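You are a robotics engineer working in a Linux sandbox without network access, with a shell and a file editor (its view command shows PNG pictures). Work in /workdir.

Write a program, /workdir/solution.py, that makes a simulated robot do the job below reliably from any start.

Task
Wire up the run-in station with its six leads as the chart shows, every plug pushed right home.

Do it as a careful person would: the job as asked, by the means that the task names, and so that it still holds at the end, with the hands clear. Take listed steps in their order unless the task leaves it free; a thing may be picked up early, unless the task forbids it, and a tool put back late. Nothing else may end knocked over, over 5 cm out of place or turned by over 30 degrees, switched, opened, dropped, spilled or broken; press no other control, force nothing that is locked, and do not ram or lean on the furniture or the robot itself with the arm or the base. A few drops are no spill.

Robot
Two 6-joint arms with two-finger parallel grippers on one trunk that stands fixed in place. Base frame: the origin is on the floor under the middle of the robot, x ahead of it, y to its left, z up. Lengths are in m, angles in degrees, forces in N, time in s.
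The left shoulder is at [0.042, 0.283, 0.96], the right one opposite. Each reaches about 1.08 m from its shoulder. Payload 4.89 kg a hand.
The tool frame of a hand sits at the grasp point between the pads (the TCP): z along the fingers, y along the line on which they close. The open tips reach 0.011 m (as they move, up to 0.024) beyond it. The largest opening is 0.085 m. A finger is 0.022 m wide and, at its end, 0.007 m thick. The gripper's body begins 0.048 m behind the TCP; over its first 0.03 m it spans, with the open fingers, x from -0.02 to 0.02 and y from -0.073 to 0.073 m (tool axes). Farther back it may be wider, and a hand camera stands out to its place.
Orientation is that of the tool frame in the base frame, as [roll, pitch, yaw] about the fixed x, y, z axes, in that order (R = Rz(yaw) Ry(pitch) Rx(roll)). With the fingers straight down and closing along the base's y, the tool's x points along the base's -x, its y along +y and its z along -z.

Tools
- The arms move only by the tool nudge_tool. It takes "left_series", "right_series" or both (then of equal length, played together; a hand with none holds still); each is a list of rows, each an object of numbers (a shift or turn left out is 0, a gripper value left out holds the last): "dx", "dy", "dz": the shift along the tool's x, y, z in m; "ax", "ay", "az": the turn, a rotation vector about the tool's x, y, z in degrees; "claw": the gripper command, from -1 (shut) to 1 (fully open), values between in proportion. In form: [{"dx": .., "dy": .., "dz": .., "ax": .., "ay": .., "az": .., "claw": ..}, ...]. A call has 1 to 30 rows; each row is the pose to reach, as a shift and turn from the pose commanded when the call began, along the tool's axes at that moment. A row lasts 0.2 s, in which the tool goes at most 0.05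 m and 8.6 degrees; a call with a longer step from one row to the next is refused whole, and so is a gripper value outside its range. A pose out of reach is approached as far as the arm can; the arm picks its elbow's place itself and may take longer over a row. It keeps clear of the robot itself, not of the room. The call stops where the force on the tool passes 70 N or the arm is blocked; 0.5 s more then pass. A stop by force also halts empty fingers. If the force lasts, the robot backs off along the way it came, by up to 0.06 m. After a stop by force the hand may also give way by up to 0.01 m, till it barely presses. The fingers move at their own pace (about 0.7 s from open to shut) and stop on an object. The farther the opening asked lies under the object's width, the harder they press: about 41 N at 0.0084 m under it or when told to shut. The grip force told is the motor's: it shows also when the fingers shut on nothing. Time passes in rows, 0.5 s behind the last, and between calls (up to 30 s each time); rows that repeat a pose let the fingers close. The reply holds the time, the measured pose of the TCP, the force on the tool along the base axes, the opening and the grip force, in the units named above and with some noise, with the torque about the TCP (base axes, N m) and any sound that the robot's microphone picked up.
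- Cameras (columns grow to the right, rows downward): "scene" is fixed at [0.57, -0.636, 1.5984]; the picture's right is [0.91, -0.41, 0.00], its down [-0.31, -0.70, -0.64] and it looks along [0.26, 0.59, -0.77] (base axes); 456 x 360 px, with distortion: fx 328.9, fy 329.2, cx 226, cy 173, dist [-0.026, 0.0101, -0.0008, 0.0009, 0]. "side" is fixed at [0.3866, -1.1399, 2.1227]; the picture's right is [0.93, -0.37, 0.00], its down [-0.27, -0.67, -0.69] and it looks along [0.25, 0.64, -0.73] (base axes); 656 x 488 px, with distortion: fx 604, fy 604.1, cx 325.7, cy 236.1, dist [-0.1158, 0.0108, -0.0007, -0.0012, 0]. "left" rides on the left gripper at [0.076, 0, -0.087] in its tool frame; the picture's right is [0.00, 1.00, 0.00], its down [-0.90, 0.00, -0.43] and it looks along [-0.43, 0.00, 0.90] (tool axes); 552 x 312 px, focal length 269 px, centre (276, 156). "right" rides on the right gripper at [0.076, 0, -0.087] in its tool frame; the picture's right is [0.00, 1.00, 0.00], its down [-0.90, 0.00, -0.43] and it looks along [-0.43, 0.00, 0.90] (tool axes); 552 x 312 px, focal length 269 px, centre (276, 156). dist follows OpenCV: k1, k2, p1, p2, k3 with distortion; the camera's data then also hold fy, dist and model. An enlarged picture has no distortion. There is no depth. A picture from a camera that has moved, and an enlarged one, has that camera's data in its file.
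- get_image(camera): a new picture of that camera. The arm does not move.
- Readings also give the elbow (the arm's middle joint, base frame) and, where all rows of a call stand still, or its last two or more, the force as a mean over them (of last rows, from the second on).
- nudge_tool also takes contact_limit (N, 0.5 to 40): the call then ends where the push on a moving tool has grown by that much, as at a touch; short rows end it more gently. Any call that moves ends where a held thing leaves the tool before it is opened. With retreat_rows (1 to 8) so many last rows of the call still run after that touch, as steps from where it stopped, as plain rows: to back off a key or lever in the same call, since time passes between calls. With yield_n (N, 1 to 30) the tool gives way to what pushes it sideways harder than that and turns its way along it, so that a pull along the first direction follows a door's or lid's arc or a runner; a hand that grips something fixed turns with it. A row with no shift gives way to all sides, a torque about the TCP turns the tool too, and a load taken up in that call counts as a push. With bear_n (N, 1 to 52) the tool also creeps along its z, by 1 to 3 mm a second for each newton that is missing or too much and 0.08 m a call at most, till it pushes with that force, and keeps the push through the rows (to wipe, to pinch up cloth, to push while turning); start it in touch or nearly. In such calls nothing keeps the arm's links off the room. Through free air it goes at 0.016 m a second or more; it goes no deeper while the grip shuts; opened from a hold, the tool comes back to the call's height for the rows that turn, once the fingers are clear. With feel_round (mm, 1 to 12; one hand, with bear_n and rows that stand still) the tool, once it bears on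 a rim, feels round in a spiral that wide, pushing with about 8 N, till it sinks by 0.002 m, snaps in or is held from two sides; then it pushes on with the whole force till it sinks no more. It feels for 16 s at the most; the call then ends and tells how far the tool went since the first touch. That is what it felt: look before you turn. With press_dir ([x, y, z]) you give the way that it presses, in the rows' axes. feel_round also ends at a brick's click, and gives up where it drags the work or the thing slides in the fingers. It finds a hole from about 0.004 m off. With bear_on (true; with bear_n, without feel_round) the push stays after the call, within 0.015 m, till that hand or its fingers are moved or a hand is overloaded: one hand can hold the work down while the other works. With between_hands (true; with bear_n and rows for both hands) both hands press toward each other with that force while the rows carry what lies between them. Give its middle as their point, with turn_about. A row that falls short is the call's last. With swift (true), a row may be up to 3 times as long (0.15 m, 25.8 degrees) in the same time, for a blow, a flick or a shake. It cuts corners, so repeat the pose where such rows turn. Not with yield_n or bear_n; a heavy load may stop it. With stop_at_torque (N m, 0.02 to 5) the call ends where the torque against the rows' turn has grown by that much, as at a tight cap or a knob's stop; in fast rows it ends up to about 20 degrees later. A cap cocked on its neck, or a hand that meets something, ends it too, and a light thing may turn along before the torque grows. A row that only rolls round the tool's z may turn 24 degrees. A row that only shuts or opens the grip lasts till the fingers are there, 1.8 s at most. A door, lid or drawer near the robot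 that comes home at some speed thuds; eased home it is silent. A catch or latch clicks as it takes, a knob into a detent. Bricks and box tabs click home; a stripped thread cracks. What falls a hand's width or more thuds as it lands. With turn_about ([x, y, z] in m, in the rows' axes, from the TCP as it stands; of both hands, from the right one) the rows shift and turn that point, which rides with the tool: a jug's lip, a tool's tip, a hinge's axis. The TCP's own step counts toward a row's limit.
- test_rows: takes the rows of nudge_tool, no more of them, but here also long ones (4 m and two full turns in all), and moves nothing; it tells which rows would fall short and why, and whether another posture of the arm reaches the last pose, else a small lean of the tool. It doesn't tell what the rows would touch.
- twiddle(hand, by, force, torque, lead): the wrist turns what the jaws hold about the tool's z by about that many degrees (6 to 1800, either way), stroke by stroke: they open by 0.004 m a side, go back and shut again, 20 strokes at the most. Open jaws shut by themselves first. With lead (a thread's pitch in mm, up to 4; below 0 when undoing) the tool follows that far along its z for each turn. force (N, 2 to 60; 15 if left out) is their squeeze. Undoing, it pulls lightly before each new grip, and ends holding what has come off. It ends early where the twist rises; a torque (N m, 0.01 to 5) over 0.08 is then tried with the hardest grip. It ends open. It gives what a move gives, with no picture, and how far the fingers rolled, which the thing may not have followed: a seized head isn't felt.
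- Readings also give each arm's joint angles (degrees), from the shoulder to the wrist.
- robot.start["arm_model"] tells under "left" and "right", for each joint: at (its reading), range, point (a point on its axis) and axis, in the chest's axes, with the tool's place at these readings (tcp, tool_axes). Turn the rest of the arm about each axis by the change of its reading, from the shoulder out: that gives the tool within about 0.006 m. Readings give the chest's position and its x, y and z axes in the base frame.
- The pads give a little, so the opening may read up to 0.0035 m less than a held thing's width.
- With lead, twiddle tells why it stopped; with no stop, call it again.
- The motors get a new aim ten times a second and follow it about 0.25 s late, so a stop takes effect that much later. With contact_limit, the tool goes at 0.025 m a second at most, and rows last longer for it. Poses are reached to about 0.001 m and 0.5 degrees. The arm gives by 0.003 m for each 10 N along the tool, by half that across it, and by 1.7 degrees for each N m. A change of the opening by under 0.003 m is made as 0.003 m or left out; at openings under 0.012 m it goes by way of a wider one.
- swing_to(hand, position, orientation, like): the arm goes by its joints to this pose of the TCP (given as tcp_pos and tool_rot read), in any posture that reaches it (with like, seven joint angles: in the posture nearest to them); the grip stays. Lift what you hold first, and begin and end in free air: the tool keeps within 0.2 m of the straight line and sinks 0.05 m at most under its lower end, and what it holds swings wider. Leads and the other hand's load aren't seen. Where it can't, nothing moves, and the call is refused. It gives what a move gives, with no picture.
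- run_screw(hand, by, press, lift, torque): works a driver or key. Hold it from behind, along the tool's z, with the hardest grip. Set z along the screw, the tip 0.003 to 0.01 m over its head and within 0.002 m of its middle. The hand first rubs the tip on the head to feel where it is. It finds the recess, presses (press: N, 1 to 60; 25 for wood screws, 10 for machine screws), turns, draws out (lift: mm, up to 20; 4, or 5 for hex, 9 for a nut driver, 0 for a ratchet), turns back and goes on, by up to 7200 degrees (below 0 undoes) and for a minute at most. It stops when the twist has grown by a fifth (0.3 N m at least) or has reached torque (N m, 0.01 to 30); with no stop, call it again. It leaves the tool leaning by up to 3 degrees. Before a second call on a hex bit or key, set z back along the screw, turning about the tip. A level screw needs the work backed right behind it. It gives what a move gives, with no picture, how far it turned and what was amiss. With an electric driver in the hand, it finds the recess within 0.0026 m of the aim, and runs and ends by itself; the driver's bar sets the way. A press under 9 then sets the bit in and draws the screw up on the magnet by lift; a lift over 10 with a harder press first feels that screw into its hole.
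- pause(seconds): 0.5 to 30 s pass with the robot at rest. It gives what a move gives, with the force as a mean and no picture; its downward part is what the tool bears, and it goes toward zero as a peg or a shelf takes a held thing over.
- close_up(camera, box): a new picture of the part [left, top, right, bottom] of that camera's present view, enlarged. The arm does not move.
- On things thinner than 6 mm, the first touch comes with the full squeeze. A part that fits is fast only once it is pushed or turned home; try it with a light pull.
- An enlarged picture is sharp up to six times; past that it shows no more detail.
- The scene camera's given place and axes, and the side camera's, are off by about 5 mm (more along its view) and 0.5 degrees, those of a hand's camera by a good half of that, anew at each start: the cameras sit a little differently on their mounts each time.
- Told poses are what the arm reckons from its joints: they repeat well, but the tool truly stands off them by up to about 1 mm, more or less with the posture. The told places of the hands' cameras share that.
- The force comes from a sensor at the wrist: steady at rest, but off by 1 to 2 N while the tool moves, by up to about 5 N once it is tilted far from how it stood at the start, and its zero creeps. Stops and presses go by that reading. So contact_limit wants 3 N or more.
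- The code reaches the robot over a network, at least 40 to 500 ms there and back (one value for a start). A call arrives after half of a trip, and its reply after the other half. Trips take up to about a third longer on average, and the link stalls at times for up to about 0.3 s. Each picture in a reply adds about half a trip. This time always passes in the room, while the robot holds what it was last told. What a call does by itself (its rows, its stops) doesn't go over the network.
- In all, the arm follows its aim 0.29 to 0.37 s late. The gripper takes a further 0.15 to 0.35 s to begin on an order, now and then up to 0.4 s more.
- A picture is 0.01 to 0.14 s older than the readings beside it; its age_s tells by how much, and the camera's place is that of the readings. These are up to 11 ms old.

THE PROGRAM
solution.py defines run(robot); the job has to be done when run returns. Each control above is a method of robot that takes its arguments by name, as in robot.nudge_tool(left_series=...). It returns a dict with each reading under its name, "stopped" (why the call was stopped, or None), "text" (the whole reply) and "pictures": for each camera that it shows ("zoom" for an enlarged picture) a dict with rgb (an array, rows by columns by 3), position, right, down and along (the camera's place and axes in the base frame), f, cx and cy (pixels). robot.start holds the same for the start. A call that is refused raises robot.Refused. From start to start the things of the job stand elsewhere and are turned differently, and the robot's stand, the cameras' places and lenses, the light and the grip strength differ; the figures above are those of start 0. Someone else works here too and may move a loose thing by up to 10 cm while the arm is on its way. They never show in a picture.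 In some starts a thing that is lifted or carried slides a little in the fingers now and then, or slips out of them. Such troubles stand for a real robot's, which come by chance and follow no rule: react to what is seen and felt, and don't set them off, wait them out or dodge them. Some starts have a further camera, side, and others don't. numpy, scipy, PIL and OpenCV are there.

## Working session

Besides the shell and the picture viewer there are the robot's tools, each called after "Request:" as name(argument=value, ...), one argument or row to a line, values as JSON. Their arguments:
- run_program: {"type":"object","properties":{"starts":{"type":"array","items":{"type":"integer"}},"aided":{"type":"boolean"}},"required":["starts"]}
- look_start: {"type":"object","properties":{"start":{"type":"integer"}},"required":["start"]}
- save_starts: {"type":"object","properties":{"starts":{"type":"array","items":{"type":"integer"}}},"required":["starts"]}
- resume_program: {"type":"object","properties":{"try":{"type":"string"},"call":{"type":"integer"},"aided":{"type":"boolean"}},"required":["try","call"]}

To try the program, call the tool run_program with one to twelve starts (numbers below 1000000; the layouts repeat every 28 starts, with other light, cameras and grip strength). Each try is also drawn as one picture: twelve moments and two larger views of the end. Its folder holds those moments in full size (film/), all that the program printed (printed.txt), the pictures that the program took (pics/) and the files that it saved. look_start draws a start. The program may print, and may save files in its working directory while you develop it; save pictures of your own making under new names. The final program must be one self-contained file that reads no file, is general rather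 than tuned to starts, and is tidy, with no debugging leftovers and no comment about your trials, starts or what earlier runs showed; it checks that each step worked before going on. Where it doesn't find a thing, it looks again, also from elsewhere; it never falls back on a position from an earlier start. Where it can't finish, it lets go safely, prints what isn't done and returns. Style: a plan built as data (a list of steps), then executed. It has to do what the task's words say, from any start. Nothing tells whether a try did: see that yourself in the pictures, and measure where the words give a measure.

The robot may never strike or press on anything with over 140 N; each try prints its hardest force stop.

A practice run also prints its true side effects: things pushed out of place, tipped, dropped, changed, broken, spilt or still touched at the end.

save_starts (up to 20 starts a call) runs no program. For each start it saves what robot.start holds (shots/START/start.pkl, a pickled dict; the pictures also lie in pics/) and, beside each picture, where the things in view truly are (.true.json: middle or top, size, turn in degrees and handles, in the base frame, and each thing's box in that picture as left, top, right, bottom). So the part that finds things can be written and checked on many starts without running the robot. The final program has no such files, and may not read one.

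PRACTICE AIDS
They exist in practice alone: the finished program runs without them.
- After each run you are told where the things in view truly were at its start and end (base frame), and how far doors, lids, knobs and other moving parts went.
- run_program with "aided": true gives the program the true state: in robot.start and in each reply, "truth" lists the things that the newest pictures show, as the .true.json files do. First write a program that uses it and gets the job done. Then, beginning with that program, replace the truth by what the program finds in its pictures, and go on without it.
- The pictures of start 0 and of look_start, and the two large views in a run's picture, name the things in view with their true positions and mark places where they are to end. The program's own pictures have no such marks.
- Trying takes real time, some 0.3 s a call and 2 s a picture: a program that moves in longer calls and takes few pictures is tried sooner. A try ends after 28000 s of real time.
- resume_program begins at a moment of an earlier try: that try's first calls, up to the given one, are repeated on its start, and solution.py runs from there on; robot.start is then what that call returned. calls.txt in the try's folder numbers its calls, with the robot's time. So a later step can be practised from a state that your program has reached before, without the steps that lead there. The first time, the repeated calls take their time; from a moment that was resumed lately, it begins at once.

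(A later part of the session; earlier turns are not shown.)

```bash
cd /workdir && cat src/4_*.py src/5_*.py src/6_*.py
```

```text
# ------------------------------------------------------------------- the robot

def aimed_at(point, yaw, tilt, elevation, distance):
    """The tool pose from which the hand's camera sees a point from this far and this high."""
    rotation = fingers_down(yaw, tilt)
    eye = np.asarray(point) - distance * turn(yaw, elevation)[:, 0]
    return frame(eye - rotation @ CAMERA[:3, 3], rotation)


class Hand:
    """One arm with its gripper and camera. Its poses and forces are in the station's frame."""

    def __init__(self, cell, side):
        self.cell, self.side = cell, side
        self.sign = 1 if side == "left" else -1
        self.station = np.eye(4)
        self.mount = np.eye(4)
        self.tones = []
        self.parked = False
        self.holding = False

    def reading(self, name):
        return self.cell.reply[f"{self.side}_{name}"]

    @property
    def pose(self):
        return inverse(self.station) @ frame(self.reading("tcp_pos"), turn(*self.reading("tool_rot")[::-1]))

    @property
    def force(self):
        return np.array(self.reading("ft_force")) @ self.station[:3, :3]

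    @property
    def gap(self):
        return self.reading("finger_gap")

    def spare(self, pose):
        return spare_reach(self.side, self.station @ pose)

    def nudge(self, poses, gap=None, **options):
        """Run through poses, one a row. Returns why the robot stopped early, if it did."""
        self.parked = False
        for first in range(0, len(poses), 30):
            start = self.pose if first == 0 else poses[first - 1]
            rows = [dict(zip(("dx", "dy", "dz", "ax", "ay", "az"), between(start, pose).tolist()))
                    for pose in poses[first:first + 30]]
            if gap is not None:
                for row in rows:
                    row["claw"] = float(np.clip(2 * gap / FULL_GAP - 1, -1, 1))
            stopped = self.cell.call("nudge_tool", **{self.side + "_series": rows}, **options)["stopped"]
            if stopped:
                return stopped
        return None

    def move(self, *goals, stride=0.045, settle=1, **options):
        poses = [self.pose]
        for goal in goals:
            poses += course(poses[-1], goal, stride, 8)
        return self.nudge(poses[1:] + poses[-1:] * settle, **options)

    def shift(self, shift, **options):
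        return self.move(shifted(self.pose, shift), **options)

    def set_gap(self, gap):
        self.nudge([self.pose] * 4, gap=gap)

    def route(self, goal, gap):
        """Waypoints of a way to goal that keeps clear of the station and above the leads."""
        start, boxes = self.pose, obstacles(self.cell.plugged)
        margin = min(0.012, clearance(start, gap, boxes), clearance(goal, gap, boxes)) - 2 * MM
        floor = min(0.09, lowest(start, gap), lowest(goal, gap)) - 6 * MM
        spare = min(0.005, self.spare(start), self.spare(goal)) - 2 * MM

        def raised(pose, height, back):
            return shifted(pose, [min(0, back - pose[0, 3]), 0, max(0, height - pose[2, 3])])

        routes = [[goal]]
        for height, back in ((0.12, 1), (0.12, -0.10), (0.16, 1), (0.24, 1), (0.16, -0.12), (0.28, -0.18)):
            routes.append([raised(start, height, 1), raised(start, height, back),
                           raised(goal, height, back), raised(goal, height, 1), goal])
        for route in routes[1:]:
            middle = frame((route[1][:3, 3] + route[2][:3, 3]) / 2, fingers_down(0, 10))
            routes.append(route[:2] + [middle] + route[2:])
        for route in routes:
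            legs = [(a, b) for a, b in zip([start] + route, route) if not np.allclose(a, b)]
            poses = [pose for a, b in legs for pose in course(a, b, 0.015, 6)]
            if (all(self.spare(pose) > spare and lowest(pose, gap) > floor for pose in poses)
                    and all(clearance(pose, gap, boxes, 0.012) > margin for pose in poses)):
                return [b for _, b in legs] or [goal]
        raise Setback(f"no free way for the {self.side} hand")

    def travel(self, goal, gap=None, **options):
        self.cell.make_room(self)
        stopped = self.move(*self.route(goal, max(self.gap, gap or 0)), gap=gap, **options)
        if stopped or not self.is_at(goal):
            raise Setback(f"the {self.side} hand did not arrive")

    def is_at(self, goal):
        left = between(self.pose, goal)
        return np.linalg.norm(left[:3]) < 0.012 and np.linalg.norm(left[3:]) < 4

    def park(self):
        if not self.parked:
            rest = inverse(self.station) @ frame([0.48, 0.5 * self.sign, 1.14], fingers_down())
            self.move(*(self.route(rest, self.gap) if self.cell.located else [rest]), settle=0)
            self.parked = True

    def picture(self, point=None, zoom=1.0):
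        """A picture from the hand's camera, enlarged about a point if one is given."""
        if point is None:
            view = View(self.cell.call("get_image", camera=self.side)["pictures"][self.side])
        else:
            local = transform(inverse(self.pose @ CAMERA @ self.mount), point)
            half = PICTURE / 2 / zoom
            middle = np.clip(PICTURE / 2 + FOCAL * local[:2] / local[2], half, PICTURE - half)
            box = np.clip(np.r_[middle - half, middle + half], 0, np.tile(PICTURE, 2))
            view = View(self.cell.call("close_up", camera=self.side, box=box.tolist())["pictures"]["zoom"])
        view.pose = inverse(self.station) @ view.told @ self.mount
        view.tool, view.gap = inverse(self.station) @ view.told @ inverse(CAMERA), self.gap
        if self.cell.located:
            tone = table_tone(view)
            self.tones += [] if tone is None else [tone]
            view.tone = np.median(self.tones, 0) if tone is None and self.tones else tone
        return view


class Cell:
    """The robot and what it knows of the job."""

    def __init__(self, robot):
        self.robot = robot
        self.reply = dict(robot.start)
        self.snaps = 0
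        self.both = [Hand(self, "left"), Hand(self, "right")]
        self.hands = []
        self.located = False
        self.loose = {}             # for a vacant socket, its plug as last seen
        self.plugged = set()
        self.pressed = set()        # sockets whose plug has snapped in or has had the hardest push
        self.doubtful = set()       # sockets whose plug has to be looked at
        self.proud = set()          # sockets whose plug will not go right home
        self.tries = Counter()
        self.failures = []          # (lead, kind of try, place), so as to try elsewhere next

    def call(self, tool, **arguments):
        try:
            reply = getattr(self.robot, tool)(**arguments)
        except self.robot.Refused as refusal:
            raise Setback(f"{tool} was refused: {refusal}") from refusal
        self.reply.update(reply)
        heard = " ".join(line for line in reply["text"].splitlines() if line.startswith("heard"))
        self.snaps += heard.count("snap")
        if "pop" in heard:
            self.doubtful |= self.plugged
        return reply

    def tried(self, lead, kind, pose, radius):
        return sum(old[:2] == (lead, kind) and apart(old[2], pose) < radius for old in self.failures)

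    def make_room(self, hand):
        for other in self.both:
            if other is not hand:
                other.park()

    def look(self, point, stances, zoom):
        """Picture a point from the first stance (yaw, tilt, elevation, distance) that a hand can take."""
        boxes = obstacles(self.plugged)
        for stance in stances:
            pose = aimed_at(point, *stance)
            able = [hand for hand in self.hands if hand.spare(pose) > 0.01]
            if able and clearance(pose, FULL_GAP, boxes) > 0.015:
                hand = min(able, key=lambda hand: (hand.parked, -hand.spare(pose)))
                hand.travel(pose, gap=FULL_GAP)
                return hand.picture(point, zoom)
        return None


# ------------------------------------------------------------- getting set up

# From where to look for the station: hand, place of the TCP (base frame), bearing.
LOOKOUTS = [(0, (0.64, 0.12), 0), (1, (0.64, -0.12), 0), (1, (0.45, -0.42), -45), (0, (0.45, 0.42), 45),
            (1, (0.50, -0.15), -15), (0, (0.50, 0.15), 15), (1, (0.15, -0.75), -85), (0, (0.15, 0.75), 85)]
# Views of the sockets for the left hand (mirrored for the right): y, yaw, tilt, elevation, distance.
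SOCKET_VIEWS = [(0, 0, 35, 35, 0.25), (0, -25, 35, 35, 0.26), (0, 15, 20, 50, 0.24),
                (0.15, 0, 15, 40, 0.22), (0.31, 0, 35, 35, 0.27), (-0.28, -25, 35, 35, 0.27)]


def calibrate(hand):
    """Fit the station's pose, as this arm reckons it, to the sockets. Returns whether that worked."""
    views, pads = [], []
    for y, yaw, *stance in SOCKET_VIEWS:
        point = [0, y * hand.sign, SOCKET_HEIGHT]
        pose = aimed_at(point, yaw * hand.sign, *stance)
        if hand.spare(pose) < 0.01:
            continue
        hand.travel(pose, gap=FULL_GAP)
        views.append(hand.picture(point, 2))
        if len(pads) < 2:
            own = hand.picture(transform(pose, [0.011, 0, -0.012]), 1.35)
            own.pose = CAMERA
            pads = [(own, point, pixel) for point, pixel in find_pads(own)]
        for span in (0.017, 0.005):
            sightings = []
            for view in views:
                view.pose = inverse(hand.station) @ view.told @ hand.mount
                found = [(socket, find_socket(view, socket, span)) for socket in SOCKETS if view.shows(mouth(socket))]
                sightings += [(view, mouth(socket), view.project(at)) for socket, at in found if at is not None]
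            if len(sightings) < 3:
                return False
            hand.station, hand.mount, misses = adjust(hand.station, sightings, pads)
    return len(views) >= 3 and np.sum(misses < MM) >= 10


def locate_station(cell):
    """Find the station from high above, then by its sockets with every hand that reaches it."""
    for index, place, bearing in LOOKOUTS:
        scout = cell.both[index]
        cell.make_room(scout)
        cell.located = False
        for hand in cell.both:
            hand.station = np.eye(4)
        scout.move(frame([*place, 1.26], fingers_down(bearing, 7)), gap=FULL_GAP)
        score, station = find_station(scout.picture(), bearing)
        if score < 0.55:
            continue
        cell.located = True
        for hand in (scout, cell.both[1 - index]):
            hand.station = station
            if calibrate(hand):
                cell.hands.append(hand)
                station = hand.station
        if cell.hands:
            return
    raise Setback("the station was not found")


# ----------------------------------------------------------- looking for plugs

# Stances of the camera: yaw, tilt, elevation, distance.
OVERHEAD = [(0, -8, 82, 0.43), (0, 0, 75, 0.42), (0, 10, 65, 0.42), (0, 20, 55, 0.42)]
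NEARBY = [(yaw, tilt, elevation, distance)
          for yaw, tilt, elevation in ((55, 0, 68), (40, 10, 62), (20, 15, 58), (0, 15, 55),
                                       (-20, 15, 58), (-40, 10, 62), (-55, 0, 68))
          for distance in (0.24, 0.29)]
# Sweeps for loose plugs, tried in turn: the height they lie at, stances, x and the y of each picture.
SWEEPS = [(0.0, OVERHEAD, -0.12, (0.34, 0.0, -0.34)),
          (UNIT_HEIGHT, OVERHEAD, 0.05, (0.0, -0.3, 0.3)),
          (0.0, OVERHEAD[2:], -0.12, (0.55, 0.17, -0.17, -0.55))]
LIKELY = 0.33           # the least score that counts as a plug
SURE = 0.55             # and the score that ends the search for it


def hidden_mask(view, plugged, support):
    """Pixels in which no loose plug at the height of a support can show."""
    inserted = [transform(seated(socket), part) for socket in plugged for part in plug_parts(socket.lead)]
    return finger_mask(view) | painted(view, inserted, 2) | (unit_mask(view) & (support == 0))


def vacant(cell, lead):
    """The sockets that a lead still has to be plugged into, from left to right."""
    return sorted((s for s in SOCKETS if s.lead == lead and s not in cell.plugged), key=lambda s: -s.y)


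def is_over_unit(plug):
    x, y = plug.pose[:2, 3]
    return any(-0.01 < x < min(unit.depth + 0.01, 0.14) and abs(y - unit.y) < unit.width / 2 + 0.012
               for unit in UNITS.values())


def leftness(plug):
    """Grows as a plug lies farther left, and as it points that way."""
    return plug.pose[1, 3] + 0.25 * plug.pose[1, 0]


def sweep(cell, leads, support, stances, x, places):
    """Take a row of pictures. Returns the plugs of some leads that show in them: (score, Plug)."""
    sightings = []
    for y in sorted(places, reverse=cell.both[1].parked):
        view = cell.look([x, y, support], stances, 1.4)
        if view is None:
            continue
        hidden = hidden_mask(view, cell.plugged, support)
        for lead in leads:
            for score, plug in spot_plugs(view, lead, support, [x, y], (0.54, 0.30), hidden):
                score -= 0.3 * abs(plug.pose[1, 3] - y) + 0.15 * cell.tried(lead, "look", plug.pose, 0.02)
                if support == 0:
                    sightings.append((score - 0.3 * (plug.pose[0, 3] < TABLE_EDGE + 0.015), plug))
                elif is_over_unit(plug) and not on_edge(plug):
                    sightings.append((score - 0.2 * (lead in PLAIN), plug))
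    return sightings


def survey(cell):
    """Look for the loose plugs and allot them to the vacant sockets, a lead's left one to its left socket."""
    def best(lead, least):
        plugs = []
        for score, plug in sorted(sightings, key=lambda sighting: -sighting[0]):
            if plug.lead == lead and score > least and all(apart(plug.pose, p.pose) > 0.03 for p in plugs):
                plugs.append(plug)
        return sorted(plugs[:len(vacant(cell, lead))], key=leftness, reverse=True)

    sightings = []
    for pictures in SWEEPS:
        wanted = [lead for lead in SHAPES if len(best(lead, SURE)) < len(vacant(cell, lead))]
        if wanted:
            sightings += sweep(cell, wanted, *pictures)
    cell.loose = {}
    for lead in SHAPES:
        plugs, sockets = best(lead, LIKELY), vacant(cell, lead)
        note('survey', lead, [np.r_[p.pose[:3, 3] * 1e3, angles(p.pose)[0]].round().astype(int).tolist() for p in plugs])
        if len(plugs) == 1:
            sockets.sort(key=lambda socket: abs(socket.y - leftness(plugs[0])))
        cell.loose.update(zip(sockets, plugs))


def settle_on(views, plug):
    """Fit a roughly known plug to some views, however it may have rolled. Returns it and the misfit."""
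    fits = []
    for roll in (0,) if SHAPES[plug.lead].round else (0, 90, 45, -45):
        start = laid(plug.lead, plug.pose[:3, 3], angles(plug.pose)[0], roll, support_of(plug))
        fitted, misfit = fit_plug(views, start, (0.004, 0.004, 0.003, 0.1 if SHAPES[plug.lead].round else 8, 5, 10))
        fits.append((fitted, misfit + (0.015 if roll else 0)))
    return min(fits, key=lambda fit: fit[1])


def examine(cell, socket):
    """Look at a socket's plug from two sides. Returns it as it lies now, and the views."""
    plug, views, seen = cell.loose[socket], [], False
    for side in (1, -1, 1):
        place = plug.pose[:3, 3]
        if len(views) == 2 and (views[0].shows(place, 45) or not seen):
            break
        view = cell.look(place, [(side * yaw, *rest) for yaw, *rest in NEARBY], 2)
        if view is None:
            cell.failures.append((plug.lead, "look", plug.pose))
            raise Setback(f"the {plug.lead} plug is out of sight")
        views = views[-1:] + [view]
        hidden = hidden_mask(view, cell.plugged, support_of(plug))
        found = spot_plugs(view, plug.lead, support_of(plug), place, (0.14, 0.14), hidden)
        if found and found[0][0] > LIKELY:
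            plug, seen = found[0][1], True
    fitted, misfit = settle_on(views, plug)
    note('examined', plug.lead, fitted.pose[:3, 3] * 1e3, angles(fitted.pose), seen, round(misfit, 2))
    if not seen or misfit > 0.36:
        cell.failures.append((plug.lead, "look", plug.pose))
        raise Setback(f"the {plug.lead} plug is no longer where it was")
    cell.loose[socket] = fitted
    return fitted, views


def crowding(views, plug, pose, half_length, widths, heights):
    """How many square mm of a strip on either side of a pose's x axis other leads run through."""
    along, across = np.arange(-half_length, half_length, 1.5 * MM), np.arange(*widths, 1.5 * MM)
    grid = np.stack(np.meshgrid(along, np.r_[across, -across], 0, indexing="ij"), -1).reshape(-1, 1, 3)
    points = transform(pose, grid) * [1, 1, 0] + np.outer(np.add(heights, support_of(plug)), [0, 0, 1])
    leads = [lead for lead in SHAPES if lead != plug.lead and not (support_of(plug) and lead in PLAIN)]
    shown = np.ones((len(leads),) + points.shape[:2])
    for view in views:
        pixels = view.project(points)
        metal = painted(view, [transform(plug.pose, plug_parts(plug.lead)[2])], 3)
        blind = sample(metal | (unit_mask(view) & (support_of(plug) == 0)), pixels)
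        shown = np.minimum(shown, [sample(lead_maps(view)[lead], pixels) * ~blind for lead in leads])
    return 2.25 * np.sum(shown.max((0, 2)) > 0.5)


def trace_cable(view, plug, hidden):
    """Follow a plug's cable over the table. Returns a pose every 5 mm, with x toward the plug."""
    sheet = level_sheet([-0.12, plug.pose[1, 3], CABLE / 2], (0.7, 0.36), MM)
    image = blur(view.flatten(sheet, np.where(hidden, 0, lead_maps(view)[plug.lead]).astype(np.float32)), 1.2)
    place = transform(plug.pose, [-SHAPES[plug.lead].length / 2 - RELIEF, 0, 0]) * [1, 1, 0] + [0, 0, CABLE / 2]
    heading, bends, poses = angles(plug.pose)[0], np.arange(-40, 41, 4), []
    while len(poses) < 70:
        rays = np.array([-turn(heading + bend)[:, 0] for bend in bends])
        ahead = place + rays[:, None] * np.arange(3, 24)[:, None] * MM
        scores = sample(image, sheet.pixel(ahead)).mean(1) - 0.002 * np.abs(bends)
        if scores.max() < 0.15:
            break
        heading += bends[scores.argmax()]
        place = place + 5 * MM * rays[scores.argmax()]
        poses.append(frame(place, turn(heading)))
    return poses


def leash(cell, socket):
    """Where the other end of a plug's lead is (x, y), and how far from there the plug may be carried."""
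    place = cell.loose[socket].pose[:2, 3]
    other = partner(socket)
    if other in cell.plugged:
        return mouth(other)[:2], max(SPAN, np.linalg.norm(place - mouth(other)[:2]))
    end = cell.loose.get(other, cell.loose[socket]).pose[:2, 3]
    return end, max(SPAN, np.linalg.norm(place - end) + 0.04)


def free_places(cell, socket, view, hidden):
    """Places on the table to lay a plug down at, near it and clear of the leads; the best first.

    A plug that is moved back along its cable springs forward again, so such places come late.
    """
    plug = cell.loose[socket]
    sheet = level_sheet([-0.13, plug.pose[1, 3], CABLE], (0.5, 0.34), 2 * MM)
    afar = np.linalg.norm(sheet.points()[..., :2] - plug.pose[:2, 3], axis=-1) > 0.1
    taken = np.any([(view.flatten(sheet, np.where(hidden, 0, lead_maps(view)[lead]).astype(np.float32)) > 0.45)
                    & (afar | (lead != plug.lead)) for lead in SHAPES], 0)
    room = cv2.distanceTransform(np.uint8(~taken), cv2.DIST_L2, 3) * 2
    side = SHAPES[plug.lead].width / 2 + 0.010
    outline = np.array(list(product(np.linspace(-0.028, 0.024, 14), np.linspace(-side, side, 9), [0])))
    middles = np.array(list(product(np.arange(-0.21, -0.075, 0.005),
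                                    np.clip(plug.pose[1, 3], -0.45, 0.45) + np.arange(-0.16, 0.161, 0.01),
                                    [SHAPES[plug.lead].height / 2])))
    shifts = middles[:, :2] - plug.pose[:2, 3]
    way = np.linalg.norm(shifts, axis=1)
    end, span = leash(cell, socket)
    effort = (100 * np.maximum(way, 0.06 - way) + 400 * np.maximum(0, -shifts @ plug.pose[:2, 0])
              + 1000 * np.maximum(0, np.linalg.norm(middles[:, :2] - end, axis=1) - span)
              + 150 * np.maximum(0, -0.18 - middles[:, 0]))
    for lead, kind, pose in cell.failures:
        if (lead, kind) == (plug.lead, "lay"):
            effort += 12 * (np.linalg.norm(middles[:, :2] - pose[:2, 3], axis=1) < 0.025)
    heading, places = angles(plug.pose)[0], []
    for swing in (0, 25, 50):
        rotation = turn(np.sign(heading) * max(0, min(abs(heading), 100) - swing))
        free = sample(room, sheet.pixel(middles[:, None] + outline @ rotation.T))
        costs = effort + 60 * (free < 2).mean(1) + 2 * np.maximum(0, 10 - free.min(1)) + 0.3 * swing
        places += [(cost, frame(middle, rotation)) for cost, middle in zip(costs, middles)]
    return [pose for _, pose in sorted(places, key=lambda place: place[0])]


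def standing_out(cell, socket):
    """How far the plug stands out of its seat in a socket; None if it is not there."""
    for yaw in (0, 30, -30):
        plug = Plug(socket.lead, seated(socket))
        view = cell.look(plug.pose[:3, 3], [(yaw, 0, 74, 0.22), (yaw, 10, 66, 0.24), (yaw, 20, 56, 0.26)], 3)
        if view is None:
            continue
        plug, misfit = fit_plug([view], plug, (0.006, 0.0007, 0.0002, 0.1, 0.5, 1), "seated")
        note('standing out', socket.name, (plug.pose[:3, 3] - seated(socket)[:3, 3]) * 1e3, round(misfit, 2))
        if misfit < 0.35:
            return seated(socket)[0, 3] - plug.pose[0, 3]
    return None
```

```bash
cd /workdir && cat src/7_*.py
```

```text
# ------------------------------------------------------ taking hold of a lead

# A way to take a lead: the hand, the tool's pose with the fingertips down on the support,
# and the opening to come down with.
Grip = namedtuple("Grip", "hand pose gap")

NOSE = 0.007            # from a plug's front to the pads, when it is held for plugging in
PLAY = 0.0025           # between a plug and each pad, as the fingers come and go
CARRY_HEIGHT = 0.075
TUG = 9                 # the pull at which a lead counts as caught
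GIVE = 0.00027          # how far the arm gives, for each newton against the plug
ASKEW = 32              # the roll from which a plug has to be laid flat


def reaching(point, rotation, gap, support):
    """The tool pose whose axis runs through a point and whose fingertips are just down on a support."""
    pose = frame(point, rotation)
    return pose @ frame([0, 0, (support - lowest(pose, gap)) / rotation[2, 2]])


def raised(pose, height):
    return shifted(pose, [0, 0, height])


def roll_of(plug):
    return (angles(plug.pose)[2] + 90) % 180 - 90


def able_hands(cell, poses):
    """The hands that reach all these poses, the one at work first."""
    return sorted((hand for hand in cell.hands if all(hand.spare(pose) > 0.008 for pose in poses)),
                  key=lambda hand: hand.parked)


def way_down_is_free(cell, pose, gap):
    boxes = obstacles(cell.plugged)
    return all(clearance(raised(pose, height), gap, boxes, 0.005) > 0.003 for height in (0.004, 0.025, 0.05, 0.08))


def pad_place(plug):
    """The place on a plug's axis, levelled, at which the pads take it for plugging in."""
    return levelled(plug.pose) @ frame([SHAPES[plug.lead].length / 2 - NOSE - PAD_WIDTH / 2, 0, 0])


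def plugging_pose(plug, tilt):
    gap = SHAPES[plug.lead].width + 2 * PLAY
    return reaching(pad_place(plug)[:3, 3], fingers_down(angles(plug.pose)[0], tilt), gap, support_of(plug))


def plugging_grip(cell, plug, socket):
    """A grip with which a plug can be taken where it lies and pushed into a socket; else None."""
    gap = max(SHAPES[plug.lead].width, girth(plug)[0]) + 2 * PLAY
    for tilt in (10, 5, 15, 20, 25, 30):
        pose = plugging_pose(plug, tilt)
        home = seated(socket) @ inverse(levelled(plug.pose)) @ pose
        hands = able_hands(cell, [pose, raised(pose, 0.08), home, raised(home, 0.05), shifted(home, [-0.08, 0, 0.06])])
        if hands and way_down_is_free(cell, pose, gap) and clearance(home, gap, obstacles(cell.plugged), 0.005) > MM:
            return Grip(hands[0], pose, gap)
    return None


def lifting_grip(cell, pose, width, support):
    """A grip, as upright as may be, about a place on a lead that runs along the pose's x; else None."""
    gap = max(width + 2 * PLAY, 0.015)
    for tilt, about in product((0, 10, 20), (0, 180)):
        tool = reaching(pose[:3, 3], fingers_down(angles(pose)[0] + about, tilt), gap, support)
        hands = able_hands(cell, [tool, raised(tool, 0.08)])
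        if hands and way_down_is_free(cell, tool, gap):
            return Grip(hands[0], tool, gap)
    return None


def hover(grip, plug):
    """Bring the fingers over a plug and check on it once more. Returns the grip and the plug, corrected."""
    hand = grip.hand
    hand.travel(raised(grip.pose, 0.08), gap=grip.gap, settle=0)
    hand.move(raised(grip.pose, 0.03), stride=0.02, settle=2)
    seen, misfit = fit_plug([hand.picture(plug.pose[:3, 3], 2)], plug, (0.002, 0.003, 0.0003, 0.3, 0.3, 4))
    note('hover', plug.lead, between(plug.pose, seen.pose) * [1e3, 1e3, 1e3, 1, 1, 1], round(misfit, 2))
    if misfit > 0.42 or apart(seen.pose, plug.pose) > 0.006:
        raise Setback(f"the {plug.lead} plug has moved")
    change = levelled(seen.pose) @ inverse(levelled(plug.pose))
    change[2, 3] = 0
    return grip._replace(pose=change @ grip.pose), seen


def touch_down(hand, pose, height):
    """Lower the hand by way of a height above a pose till it touches. Returns how far above the pose that is."""
    if not hand.move(raised(pose, height), stride=0.005, settle=0, contact_limit=7):
        hand.move(raised(pose, -0.004), stride=0.002, contact_limit=4)
    return hand.pose[2, 3] - pose[2, 3]


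def brush_aside(grip):
    """Spread the fingers on the cables they have landed on, to clear the way down."""
    hand, boxes = grip.hand, obstacles(grip.hand.cell.plugged)
    for gap in grip.gap + np.array([0.028, 0.02, 0.012]):
        pose = raised(hand.pose, fingertip(gap) - fingertip(grip.gap) - MM)
        if clearance(pose, gap, boxes, 0.005) > MM:
            hand.nudge([pose] * 5, gap=gap)
            break
    hand.shift([0, 0, 0.014], stride=0.007, settle=0)
    hand.set_gap(grip.gap)


def come_down(grip, top, highest):
    """Lower the fingers about a lead, from its top to at least the highest touch that will do."""
    touch = touch_down(grip.hand, grip.pose, top)
    if highest < touch < 0.016:
        brush_aside(grip)
        note('brushed', round(touch * 1e3, 1))
        touch = touch_down(grip.hand, grip.pose, top)
    note('touch', round(touch * 1e3, 1), round(highest * 1e3, 1))
    if touch > highest:
        raise Setback("something lies under the fingers")


def shut(hand, least, most):
    """Shut the fingers just above where they touched; the opening has to end within limits."""
    hand.nudge([raised(hand.pose, 0.7 * MM)] * 2)
    hand.holding = True
    hand.set_gap(0)
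    note('closed', round(hand.gap * 1e3, 1), hand.reading('gripper_force'))
    if not least < hand.gap < most:
        raise Setback("the fingers did not shut on the lead alone")


def carry(hand, *goals, all_the_way=True):
    """Move a held lead through some poses, gently enough to notice if it catches or slips out."""
    gap = hand.gap
    stopped = hand.move(*goals, stride=0.03, contact_limit=TUG)
    if hand.gap < 0.6 * gap:
        raise Setback("the lead slipped out of the fingers")
    if all_the_way and (stopped or not hand.is_at(goals[-1])):
        raise Setback("the lead could not be carried all the way")


def lift(hand):
    """Lift a held lead over the others. Returns the fingertips' height."""
    height = max(CARRY_HEIGHT, lowest(hand.pose, hand.gap) + 0.02)
    carry(hand, raised(hand.pose, height - lowest(hand.pose, hand.gap)))
    return height


def carry_to(hand, goal, height, *onward):
    """Carry a lifted lead to a height above a pose, then on through further poses."""
    carry(hand, *hand.route(raised(goal, height - lowest(goal, hand.gap)), 0.03), *onward)


def let_go(hand):
    """Open the fingers a little and draw them clear."""
    hand.set_gap(max(hand.gap + 2 * PLAY, 0.013))
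    hand.holding = False
    hand.move(hand.pose @ frame([0, 0, -0.02]), raised(hand.pose @ frame([0, 0, -0.03]), 0.05), stride=0.015, settle=0)


def lay_down(hand):
    """Lower a held lead on to what lies below it and let go."""
    height = lowest(hand.pose, hand.gap)
    touch_down(hand, raised(hand.pose, -height), min(0.014, height))
    hand.nudge([raised(hand.pose, MM + PLAY * abs(hand.pose[2, 1]))] * 2)
    let_go(hand)


def recover(hand):
    """After a setback: lay down what the hand holds, clear of the units, and lift the hand."""
    height = lowest(hand.pose, hand.gap)
    if hand.holding:
        if hand.gap > CABLE / 2 and height > 0.016 and not UNIT_HEIGHT - 2 * MM < height < UNIT_HEIGHT + 0.006:
            hand.shift([min(0, -0.09 - hand.pose[0, 3]), 0, 0], stride=0.01, contact_limit=2 * TUG)
            lay_down(hand)
        else:
            let_go(hand)
    elif height < 0.08:
        hand.shift([0, 0, 0.09 - height], stride=0.015)


# ------------------------------------------------------------ setting plugs free

def raking_pose(cell, place, half_width):
    """Where shut fingers can come down behind a part of a lead near the units, or else on it: (hand, pose)."""
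    boxes = obstacles(cell.plugged)
    for tilt, lean, back in product((8, 20, 35, 50), (0, -15, 15, -30, 30), (0, 3 * MM, 6 * MM)):
        pose = reaching([0, place[1], 0], fingers_down(0, tilt, lean), 0, 0)
        x, _, z = transform(pose, hand_surface(0.0)).T
        heel, front = x[z < MM].min(), x[z < UNIT_HEIGHT + 0.004].max()
        pose = shifted(pose, [min(place[0] + half_width + 0.003 - heel, -0.002 - front) - back, 0, 0])
        way = [pose, raised(pose, 0.012), shifted(pose, [-0.03, 0, 0]), shifted(pose, [-0.06, 0, 0])]
        hands = able_hands(cell, way + [shifted(pose, [-0.04, 0, 0.09])])
        if hands and all(clearance(p, 0, boxes, 0.005) > 0.0015 for p in way):
            return hands[0], pose
    return None


def rake(plug, hand, pose):
    """Draw a plug away from the units with the shut fingers. Returns where it should lie then."""
    top = plug.pose[2, 3] + girth(plug)[1] / 2
    above = raised(pose, top + 0.010)
    hand.travel(shifted(above, [-0.04, 0, 0.06]), gap=0, settle=0)
    blocked = hand.move(shifted(above, [-0.02, 0, 0]), above, stride=0.015, contact_limit=8)
    touch = top + 0.010 if blocked else touch_down(hand, pose, top + 0.006)
    note('rake', plug.lead, round(touch * 1e3, 1), pose[:3, 3] * 1e3)
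    if touch > top + 0.006:
        hand.move(shifted(above, [-0.04, 0, 0.01]), stride=0.015)
        raise Setback("something is in the fingers' way")
    stroke = max(0.075 + plug.pose[0, 3], 0.02)
    start = raised(hand.pose, -1.5 * MM if touch > 1.5 * MM else MM)
    hand.move(start, shifted(start, [-stroke - 0.005, 0, 0]), stride=0.005, contact_limit=20)
    hand.move(raised(hand.pose, 0.02), shifted(hand.pose, [-0.02, 0, 0.08]), stride=0.02, settle=0)
    return plug._replace(pose=shifted(plug.pose, [-stroke, 0, 0]))


def move_aside(cell, socket, grip, places, leans):
    """Carry a held lead so that its plug comes to lie at the first of some places that will do.

    The hand lays it down with one of some leans. Returns where the plug should lie then.
    """
    plug, hand = cell.loose[socket], grip.hand
    held = inverse(levelled(plug.pose)) @ grip.pose

    def goals():
        for place, lean in product(places, leans):
            goal = place @ frame(rotation=turn(roll=lean)) @ held
            goal = raised(goal, -lowest(goal, grip.gap))
            if (goal[0, 3] > -0.23 and hand in able_hands(cell, [goal, raised(goal, 0.08)])
                    and way_down_is_free(cell, goal, grip.gap)):
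                yield place, goal

    choices = list(islice(goals(), 150))
    if not choices:
        raise Setback(f"there is no room for the {plug.lead} plug")
    handy = (choice for choice in choices if plugging_grip(cell, plug._replace(pose=choice[0]), socket))
    place, goal = next(handy, None) or min(choices, key=lambda choice: abs(choice[0][1, 3] - socket.y))
    note('move aside', plug.lead, plug.pose[:3, 3] * 1e3, place[:3, 3] * 1e3, angles(place)[0].round(), leans)
    cell.failures.append((plug.lead, "lay", place))
    carry_to(hand, goal, lift(hand))
    lay_down(hand)
    return plug._replace(pose=place)


def ways_to_free(cell, plug, views, cable):
    """The ways in which a plug could be moved: (cost, kind, place, grip or stroke)."""
    (width, height), support = girth(plug), support_of(plug)
    ways = []
    for along in (-0.003, 0.003, -0.010, 0.010, -0.017, 0.017):
        pose = levelled(plug.pose) @ frame([along, 0, 0])
        grip = lifting_grip(cell, pose, width, support)
        if grip:
            top = plug.pose[2, 3] - support + height / 2
            over = crowding(views[:2], plug, pose, 0.013, (0, 0.35 * width), [top + CABLE / 2])
            beside = crowding(views[:2], plug, pose, 0.013, (width / 2, grip.gap / 2 + 0.008), [0.002, 0.01, 0.02])
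            ways.append((2 * over + 0.1 * beside + 700 * abs(along), "body", pose, grip))
    for index, pose in list(enumerate(cable))[2::3]:
        grip = lifting_grip(cell, pose, CABLE, 0)
        if grip:
            shown = [view for view in views[:2] if view.shows(pose[:3, 3], 40)] or views[2:]
            beside = crowding(shown, plug, pose, 0.014, (0, grip.gap / 2 + 0.008), [0.002, 0.01, 0.02])
            ways.append((25 + 1.2 * index + beside + abs(roll_of(plug)) / 2, "cable", pose, grip))
    if support == 0 and plug.pose[0, 3] > -0.075:
        shape = SHAPES[plug.lead]
        neck = levelled(plug.pose) @ frame([-shape.length / 2 - 2 * RELIEF, 0, 0])
        far = transform(plug.pose, np.vstack(plug_parts(plug.lead)))[:, 0].max()
        would_roll = shape.round and far > -0.027
        for cost, pose, half_width in ((100 if would_roll else 45, plug.pose, far - plug.pose[0, 3]), (50, neck, CABLE)):
            stroke = raking_pose(cell, pose[:3, 3], half_width)
            ways += [(cost, "rake", pose, stroke)] if stroke else []
    return ways


def set_free(cell, socket, views):
    """Bring a socket's plug to a better place, in the most promising way."""
    plug = cell.loose[socket]
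    shape, support = SHAPES[plug.lead], support_of(plug)
    overhead = cell.look([-0.12, np.clip(plug.pose[1, 3], -0.45, 0.45), 0], OVERHEAD, 1.4)
    if overhead is None:
        raise Setback(f"the {plug.lead} plug is out of sight")
    hidden = hidden_mask(overhead, cell.plugged, 0)
    cable = trace_cable(overhead, plug, hidden) if support == 0 else []
    ways = [(cost + 6 * cell.tries[socket, kind] + 25 * cell.tried(plug.lead, kind, place, 0.008), kind, place, way)
            for cost, kind, place, way in ways_to_free(cell, plug, views + [overhead], cable)]
    if not ways:
        raise Setback(f"the {plug.lead} plug cannot be got at")
    note('ways', [(round(w[0]), w[1]) for w in sorted(ways, key=lambda w: w[0])[:5]])
    _, kind, place, way = min(ways, key=lambda way: way[0])
    cell.tries[socket, kind] += 1
    cell.failures.append((plug.lead, kind, place))
    if kind == "rake":
        cell.loose[socket] = rake(plug, *way)
        return
    leans = (0,)
    if kind == "body":
        way, plug = hover(way, plug)
        cell.loose[socket], height = plug, girth(plug)[1]
        middle = max(plug.pose[2, 3] - support, height / 2)
        come_down(way, middle + height / 2 + 0.005, middle + (0 if shape.round else height / 2 - 0.0035))
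        shut(way.hand, shape.height - 0.003, shape.width + 0.0028)
        if abs(roll_of(plug)) > ASKEW:
            flip = (-1) ** cell.tries[socket, "lean"] if abs(roll_of(plug)) > 70 else 1
            leans = -np.sign(roll_of(plug)) * flip * np.array([min(abs(roll_of(plug)), 55), -55])
            cell.tries[socket, "lean"] += 1
    else:
        way.hand.travel(raised(way.pose, 0.08), gap=way.gap, settle=0)
        way.hand.move(raised(way.pose, 0.03), stride=0.02, settle=0)
        come_down(way, 0.011, 0.002)
        shut(way.hand, 0.0005, CABLE + 0.002)
    cell.loose[socket] = move_aside(cell, socket, way, free_places(cell, socket, overhead, hidden), leans)


# ------------------------------------------------------------------ plugging in

FLUSH = 0.002           # how far a plug that is home may seem to stand out


def pick_up(grip, plug):
    """Take a plug deep between the pads. Returns its pose in the tool frame, or None if they cannot get down."""
    hand, shape = grip.hand, SHAPES[plug.lead]
    grip, plug = hover(grip, plug)
    touch = touch_down(hand, grip.pose, girth(plug)[1] + 0.004)
    note('touch', round(touch * 1e3, 1))
    if touch > 0.002:
        hand.move(raised(grip.pose, 0.08), stride=0.02, settle=0)
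        return None
    shut(hand, shape.width - 0.002, shape.width + 0.002)
    lying = levelled(plug.pose)
    lying[2, 3] = max(support_of(plug) + shape.height / 2, lying[2, 3] - 2 * MM) + np.clip(touch, -MM, MM)
    held = inverse(hand.pose) @ lying
    return frame(held[:3, 3] * [1, 0, 1], turn(pitch=np.degrees(np.arcsin(held[2, 0])) - 180))


def haul(hand, held, socket):
    """Draw a lead outward by its held plug, till its other end lies before the driver.

    Then it has no need to hook round the leads that run to the other side.
    """
    side, (x, y) = outward(socket), (hand.pose @ held)[:2, 3]
    for far, lane, tilt in product(np.arange(side * partner(socket).y + LEAD_LENGTH - 0.01, side * y + 0.02, -0.02),
                                   (np.clip(x, -0.19, -0.11), -0.19), (0, 15, 30)):
        goal = frame([lane, side * far, 0], turn(side * 90, -tilt)) @ inverse(held)
        goal = raised(goal, CARRY_HEIGHT - lowest(goal, hand.gap))
        if hand.spare(goal) > 0.01:
            note('haul', socket.name, round(y * 1e3), round(side * far * 1e3), round(lane * 1e3), tilt)
            carry(hand, *hand.route(goal, 0.03), all_the_way=False)
            return


def waiting_pose(held, socket):
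    """The tool's pose before a socket at which its camera sees the held plug against the table."""
    height = 0.05
    eye = transform(inverse(held), CAMERA[:3, 3]) - [SHAPES[socket.lead].length / 2 + SHAPES[socket.lead].tip, 0, 0]
    back = SHAPES[socket.lead].tip + 0.012 - height * eye[0] / eye[2]
    return shifted(seated(socket), [-back, 0, height - SOCKET_HEIGHT]) @ inverse(held)


def check_hold(hand, held, socket):
    """See how a plug lies in the fingers by now. Returns its pose in the tool frame."""
    shape = SHAPES[socket.lead]
    plug = Plug(socket.lead, hand.pose @ held)
    doubt = (0.0015, 0.0005, 0.0008, 0.1 if shape.round else 5, 1.5, 0.7)
    seen, misfit = fit_plug([hand.picture(plug.pose[:3, 3], 3)], plug, doubt, "held")
    change = between(plug.pose, seen.pose)
    note('in hand', plug.lead, change * [1e3, 1e3, 1e3, 1, 1, 1], round(misfit, 2), held[:3, 3] * 1e3, round(angles(held)[1], 1))
    if misfit > 0.5:
        raise Setback(f"the {plug.lead} plug lies badly in the fingers")
    slid = np.linalg.norm(change[:3]) > 0.0025 or abs(change[4]) > 3
    return held @ twist(change * (1 if slid else np.array([0, 0, 0, 1, 0, 0])))


def aim(hand, held, socket):
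    """Bring a held plug in front of its socket by the hand's camera. Returns the tool's pose for it to be home."""
    tip = SHAPES[socket.lead].tip
    home = seated(socket) @ inverse(held)
    if clearance(home, hand.gap, obstacles(hand.cell.plugged), 0.005) < -MM:
        raise Setback(f"the {socket.lead} plug lies badly in the fingers")
    carry(hand, shifted(home, [-tip - 0.03, 0, 0.012]), shifted(home, [-tip - 0.02, 0, 0]))
    seen = find_socket(hand.picture(mouth(socket), 3), socket, 0.004)
    note('socket', socket.name, None if seen is None else (seen - mouth(socket)) * 1e3)
    return home if seen is None else shifted(home, seen - mouth(socket))


def steady_force(hand):
    hand.nudge([hand.pose] * 2)
    return hand.force


def enter(hand, home, socket):
    """Lead the tip into the socket, feeling for it if it meets the rim. Returns whether it went in."""
    def depth():
        return hand.pose[0, 3] - home[0, 3] + SHAPES[socket.lead].tip

    snaps = hand.cell.snaps
    hand.move(shifted(home, [0.002, 0, 0]), stride=0.0012, contact_limit=12)
    note('entered', round(depth() * 1e3, 1), (hand.pose[:3, 3] - home[:3, 3]) * 1e3, hand.cell.snaps - snaps)
    if depth() < 0.0025:
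        hand.nudge([hand.pose] * 2, bear_n=12, feel_round=4, press_dir=hand.pose[0, :3].tolist())
        note('felt', round(depth() * 1e3, 1), (hand.pose[:3, 3] - home[:3, 3]) * 1e3, hand.force, hand.cell.snaps - snaps)
    return depth() > 0.0025


def press_home(hand, zero, farthest, snaps):
    """Push straight on, ever harder till a snap is heard, and then once more."""
    def press(force, stride):
        missing = force - (zero[0] - hand.force[0])
        way = farthest - hand.pose[0, 3] + GIVE * missing
        if missing > 3 and way > 0:
            hand.shift([way, 0, 0], stride=stride, contact_limit=float(min(missing, 40)))
        note('pressed', force, round((farthest - hand.pose[0, 3]) * 1e3, 1), hand.force - zero, hand.cell.snaps - snaps)

    for force, stride in ((26, 0.0012), (38, 0.0015), (46, 0.002)):
        if hand.cell.snaps == snaps:
            press(force, stride)
    if hand.cell.snaps > snaps:
        press(18, 0.0012)
    for _ in range(2):
        load = steady_force(hand) - zero
        if np.linalg.norm(load) < 3:
            break
        hand.nudge([shifted(hand.pose, GIVE * load * [1, 0.6, 0.6])] * 2)


def is_held_by_socket(hand):
    """Whether the plug resists a small step to the side."""
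    start = hand.pose
    stopped = hand.shift([0, 0.004, 0], stride=0.001, contact_limit=4)
    hand.move(start)
    return bool(stopped)


def insert(cell, hand, held, socket):
    """Carry a held plug to its socket, push it home and let go."""
    height = lift(hand)
    if socket in UNIT_SOCKETS and partner(socket) not in cell.plugged:
        haul(hand, held, socket)
    carry_to(hand, waiting_pose(held, socket), height, waiting_pose(held, socket))
    for _ in range(3):
        held = check_hold(hand, held, socket)
        home = aim(hand, held, socket)
        carry(hand, shifted(home, [-SHAPES[socket.lead].tip - 0.005, 0, 0]))
        zero, snaps = steady_force(hand), cell.snaps
        if enter(hand, home, socket):
            press_home(hand, zero, home[0, 3] + 0.003, snaps)
            note('seated', (inverse(hand.pose) @ seated(socket))[:3, 3] * 1e3, (hand.pose[:3, 3] - home[:3, 3]) * 1e3)
            if cell.snaps > snaps or is_held_by_socket(hand):
                break
        hand.move(shifted(hand.pose, [-0.025, 0, 0]), waiting_pose(held, socket), stride=0.01)
    else:
        raise Setback(f"the {socket.lead} plug did not find {socket.name}")
    cell.plugged.add(socket)
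    (cell.pressed if cell.snaps > snaps else cell.doubtful).add(socket)
    let_go(hand)


def push_from_behind(cell, socket, out):
    """Shut the fingers behind a plug that stands out of its socket, and push it home by its shoulders."""
    gap, boxes = 0.016, obstacles(cell.plugged - {socket})
    place = mouth(socket) - [SHAPES[socket.lead].length + max(out, 0) + 0.003 + PAD_WIDTH / 2, 0, 0]
    for tilt in (0, 5, 10, 15, 20):
        pose = reaching(place, fingers_down(0, tilt), gap, SOCKET_HEIGHT - 0.005)
        home = shifted(pose, [max(out, 0) + 0.003, 0, 0])
        hands = able_hands(cell, [home, raised(pose, 0.06)])
        if hands and clearance(home, gap, boxes, 0.005) > 2 * MM:
            break
    else:
        raise Setback(f"the plug in {socket.name} cannot be got at")
    hand = hands[0]
    hand.travel(raised(pose, 0.06), gap=gap, settle=0)
    if hand.move(pose, stride=0.01, contact_limit=6):
        raise Setback("something lies under the fingers")
    zero = steady_force(hand)
    hand.set_gap(0)
    note('from behind', socket.name, round(hand.gap * 1e3, 1))
    there = hand.gap > CABLE
    if there:
        press_home(hand, zero, home[0, 3] + 0.002, cell.snaps)
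    let_go(hand)
    return there
```

```bash
cd /workdir && cat src/8_*.py dev/hook.py dev/ed.py dev/steps.py dev/state.py
```

```text
# -------------------------------------------------------------------- the plan

Step = namedtuple("Step", "action socket")
ROUNDS = 40
CLEAN = 12              # square mm of other leads that may show where the fingers go


def hemmed_in(cell, plug):
    """Whether a plug lies where the fingers cannot come down about it."""
    return support_of(plug) > 0 or not way_down_is_free(cell, plugging_pose(plug, 10), SHAPES[plug.lead].width + 0.007)


def lies_ready(plug, views, leeway):
    """Whether a plug lies flat on its support, with no other lead on it or beside it."""
    shape = SHAPES[plug.lead]
    side = shape.width / 2
    beside = crowding(views, plug, pad_place(plug), 0.014, (side, side + PLAY + 0.008), [0.002, 0.01, 0.02])
    over = crowding(views, plug, levelled(plug.pose), 0.024, (0, side), [shape.height + CABLE / 2, 0.02])
    lifted = plug.pose[2, 3] - support_of(plug) - girth(plug)[1] / 2
    note('crowding', beside, over, round(lifted * 1e3, 1))
    return beside + over <= CLEAN * leeway and abs(roll_of(plug)) < ASKEW and lifted < 0.0025 * leeway


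def draw_out(cell, socket):
    """Get a socket's plug away from the units."""
    for _ in range(6):
        plug, views = examine(cell, socket)
        if not hemmed_in(cell, plug):
            return
        set_free(cell, socket, views)
    raise Setback(f"the {socket.lead} plug stays hemmed in")


def connect(cell, socket):
    """Take a socket's plug, after setting it free of the other leads if need be, and push it in."""
    for _ in range(5):
        plug, views = examine(cell, socket)
        grip = plugging_grip(cell, plug, socket)
        if grip and lies_ready(plug, views, 1 + cell.tries[socket, "body"]):
            held = pick_up(grip, plug)
            if held is not None:
                insert(cell, grip.hand, held, socket)
                if len(cell.plugged) == len(SOCKETS):
                    cell.doubtful |= cell.plugged
                return
        set_free(cell, socket, views)
    raise Setback(f"the {socket.lead} plug stays entangled")


def check(cell, socket):
    """See that a socket's plug is right home, and push it once more if it may not be."""
    out = standing_out(cell, socket)
    while out is not None and (out > FLUSH or socket not in cell.pressed) and cell.tries[socket, "push"] < 3:
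        cell.tries[socket, "push"] += 1
        out = standing_out(cell, socket) if push_from_behind(cell, socket, out) else None
        cell.pressed.add(socket)
    cell.doubtful.discard(socket)
    cell.proud.discard(socket)
    if out is None:
        cell.plugged.discard(socket)
        cell.pressed.discard(socket)
    elif out > FLUSH or socket not in cell.pressed:
        cell.proud.add(socket)


def in_order(cell, sockets):
    """Sockets in such an order that a lead is not laid over a plug that is still to be taken."""
    left, order = list(sockets), []

    def cost(socket):
        buried = sum(outward(socket) * (cell.loose[other].pose[1, 3] - socket.y) > -0.03
                     for other in left if other != socket)
        return buried - 0.2 * outward(socket) - 0.5 * abs(socket.y) + 1.5 * cell.tries[socket, connect]

    while left:
        order.append(min(left, key=cost))
        left.remove(order[-1])
    return order


def make_plan(cell):
    """List the steps that are due. Checks come first, and the units' sockets before the driver's."""
    if cell.doubtful:
        return [Step(check, socket) for socket in sorted(cell.doubtful, key=lambda socket: socket.y)]
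    survey(cell)
    due = [socket for socket in cell.loose if socket in UNIT_SOCKETS and cell.tries[socket, connect] < 3]
    due = due or list(cell.loose)
    hemmed = [socket for socket, plug in cell.loose.items()
              if (socket in due or support_of(plug) > 0) and hemmed_in(cell, plug) and cell.tries[socket, draw_out] < 3]
    if hemmed:
        return [Step(draw_out, socket) for socket in sorted(hemmed, key=lambda s: cell.loose[s].pose[0, 3])]
    return [Step(connect, socket) for socket in in_order(cell, due)]


def execute(cell, steps):
    """Carry out steps till one of them casts doubt on a plug."""
    for step in steps:
        cell.tries[step.socket, step.action] += 1
        note('STEP', step.action.__name__, step.socket.name, cell.reply['clock'])
        step.action(cell, step.socket)
        if cell.doubtful and step.action is not check:
            return


def attempt(action, *arguments):
    """Do something; on a setback, say so. Returns whether it went through."""
    try:
        action(*arguments)
    except Setback as setback:
        note('SETBACK', setback)
        return False
    return True


def run(robot):
    cell = Cell(robot)
    if attempt(locate_station, cell):
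        for _ in range(ROUNDS):
            if len(cell.plugged) == len(SOCKETS) and not cell.doubtful:
                break
            if not attempt(lambda: execute(cell, make_plan(cell))):
                for hand in cell.hands:
                    attempt(recover, hand)
    for hand in cell.both:
        attempt(hand.park)
    undone = [socket for socket in SOCKETS if socket not in cell.plugged - cell.doubtful - cell.proud]
    for socket in undone:
        print(f"Not done: the {socket.lead} lead is not home in {socket.name}.")
    if not undone:
        print("All twelve plugs are home.")


# ---- development logging (not part of the final program)
import pickle as _pickle, sys as _sys, time as _time
_LOG = open('views.pkl', 'wb')
_picture = Hand.picture
def _logged(self, point=None, zoom=1.0):
    view = _picture(self, point, zoom)
    f = _sys._getframe(1); names = []
    while f is not None and len(names) < 3: names.append(f.f_code.co_name); f = f.f_back
    truth = [dict(t, pose=inverse(self.station) @ frame(t['centre'], turn(t['yaw'] + 90))) for t in self.cell.reply.get('truth') or [] if 'plug' in t['name']]
    d = dict(view.__dict__, rgb=cv2.imencode('.png', view.rgb)[1], tag='<'.join(names), side=self.side, truth=truth, point=point,
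             station=self.station, mount=self.mount, clock=self.cell.reply['clock'], plugged=[s.name for s in self.cell.plugged], call=_N[0])
    _pickle.dump(d, _LOG); _LOG.flush(); view.index = _N[1]; _N[1] += 1
    return view
Hand.picture = _logged
_N = [0, 0]
_call = Cell.call
_CALLS = open('moves.txt', 'w')
def _counted(self, tool, **a):
    r = _call(self, tool, **a); _N[0] += 1
    if tool not in ('close_up', 'get_image'):
        h = self.both[int('right_series' in a)]; p = h.pose
        f = _sys._getframe(1); names = []
        while f is not None and len(names) < 2:
            if f.f_code.co_name not in ('nudge', 'move', 'shift'): names.append(f.f_code.co_name)
            f = f.f_back
        extra = [l[:90] for l in r['text'].split('\n') if not l.startswith(('left', 'right', 'chest', 'clock'))]
        print(_N[0], r['clock'], h.side[0], '<'.join(names), np.round(p[:3, 3] * 1e3, 1), np.round(angles(p @ inverse(frame(rotation=fingers_down()))), 1), 'F', np.round(h.force, 1), 'g', round(h.gap * 1e3, 1), h.reading('gripper_force'), *extra, file=_CALLS, flush=True)
    return r
Cell.call = _counted
np.set_printoptions(precision=1, suppress=True, linewidth=200)
_NOTES = open('notes.txt', 'w')
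def note(*a): print(_N[0], f'v{_N[1]}', *a, file=_NOTES, flush=True)
_STAT = Counter()
_note = note
def note(*a):
    _note(*a); _STAT[a[0]] += 1
    if a[0] == 'SETBACK': _STAT['why'] = (_STAT['why'] or []) + [str(a[1])[:34]]
_make_plan = make_plan
_CELL = []
def make_plan(cell):
    _CELL[:] = [cell]; _STAT['rounds'] += 1
    if _STAT['SETBACK'] >= 10 or cell.reply['clock'] > 2600 or _STAT['rounds'] > 20: return []
    return _make_plan(cell)
_run = run
def run(robot):
    _run(robot)
    cell = _CELL[0]
    print('t', round(cell.reply['clock']), 'snaps', cell.snaps, {k: _STAT[k] for k in ('rake', 'move aside', 'felt', 'brushed', 'from behind', 'SETBACK') if _STAT[k]})
def sub(path, old, new):
    p='/workdir/src/'+path; s=open(p).read()
    assert s.count(old)==1, (path, s.count(old), old[:60])
    open(p,'w').write(s.replace(old,new))
def block(path, start, end, new):
    p='/workdir/src/'+path; s=open(p).read()
    a=s.index(start); b=s.index(end,a+1) if end else len(s)
    open(p,'w').write(s[:a]+new+s[b:])
import sys,glob,re
for d in sorted(sum([glob.glob(f'/workdir/runs/{a}*') for a in sys.argv[1:]],[])):
    out=[]
    for l in open(d+'/notes.txt'):
        w=l.split()
        if w[2]=='STEP':
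            if w[3]!='check': out.append(('|' if w[3]=='connect' else '|~')+''.join(x[:4] if x!='DRIVER' else '' for x in w[4:-1]).lower()[:6]+('*' if w[4]=='DRIVER' else ''))
        elif w[2]=='rake': out.append('r')
        elif w[2]=='ways': out.append(re.findall(r"'(\w)",l)[0].replace('r',''))
        elif w[2]=='felt': out.append('f')
        elif w[2]=='from': out.append('P')
        elif w[2]=='SETBACK': out.append(f" <{w[0]} {' '.join(w[3:]).replace('the ','')[:32]}> ")
    print(d.split('start')[1],''.join(out))
# prints code that restores the calibration of a run: python state.py RUN
from lib import *
V=load(sys.argv[1]); S={}
for v in V:
    if 'calibrate' not in v.tag and 'locate' not in v.tag: S[v.side]=(v.station.tolist(),v.mount.tolist())
tone=[v.tone for v in V if v.tone is not None][-1].tolist()
print(f'''
def restore(robot, plugged=()):
    cell = Cell(robot); cell.located = True; S = {S!r}
    for h in cell.both:
        if h.side in S:
            h.station, h.mount = map(np.array, S[h.side]); cell.hands.append(h); h.tones = [np.array({tone})]
        else: h.station = np.array(list(S.values())[0][0])
    cell.plugged = {{s for s in SOCKETS if s.name in plugged}}; cell.pressed = set(cell.plugged)
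    return cell
def true(cell, lead, near):
    h = cell.hands[0]
    T = [inverse(h.station) @ frame(t['centre'], turn(t['yaw'] + 90)) for t in cell.reply.get('truth') or [] if t['name'] == lead + ' lead plug']
    if not T: return None
    T = min(T, key=lambda p: np.linalg.norm(p[:2, 3] - near[:2])); return np.r_[T[:3, 3] * 1e3, angles(T)[0]]
''')
```

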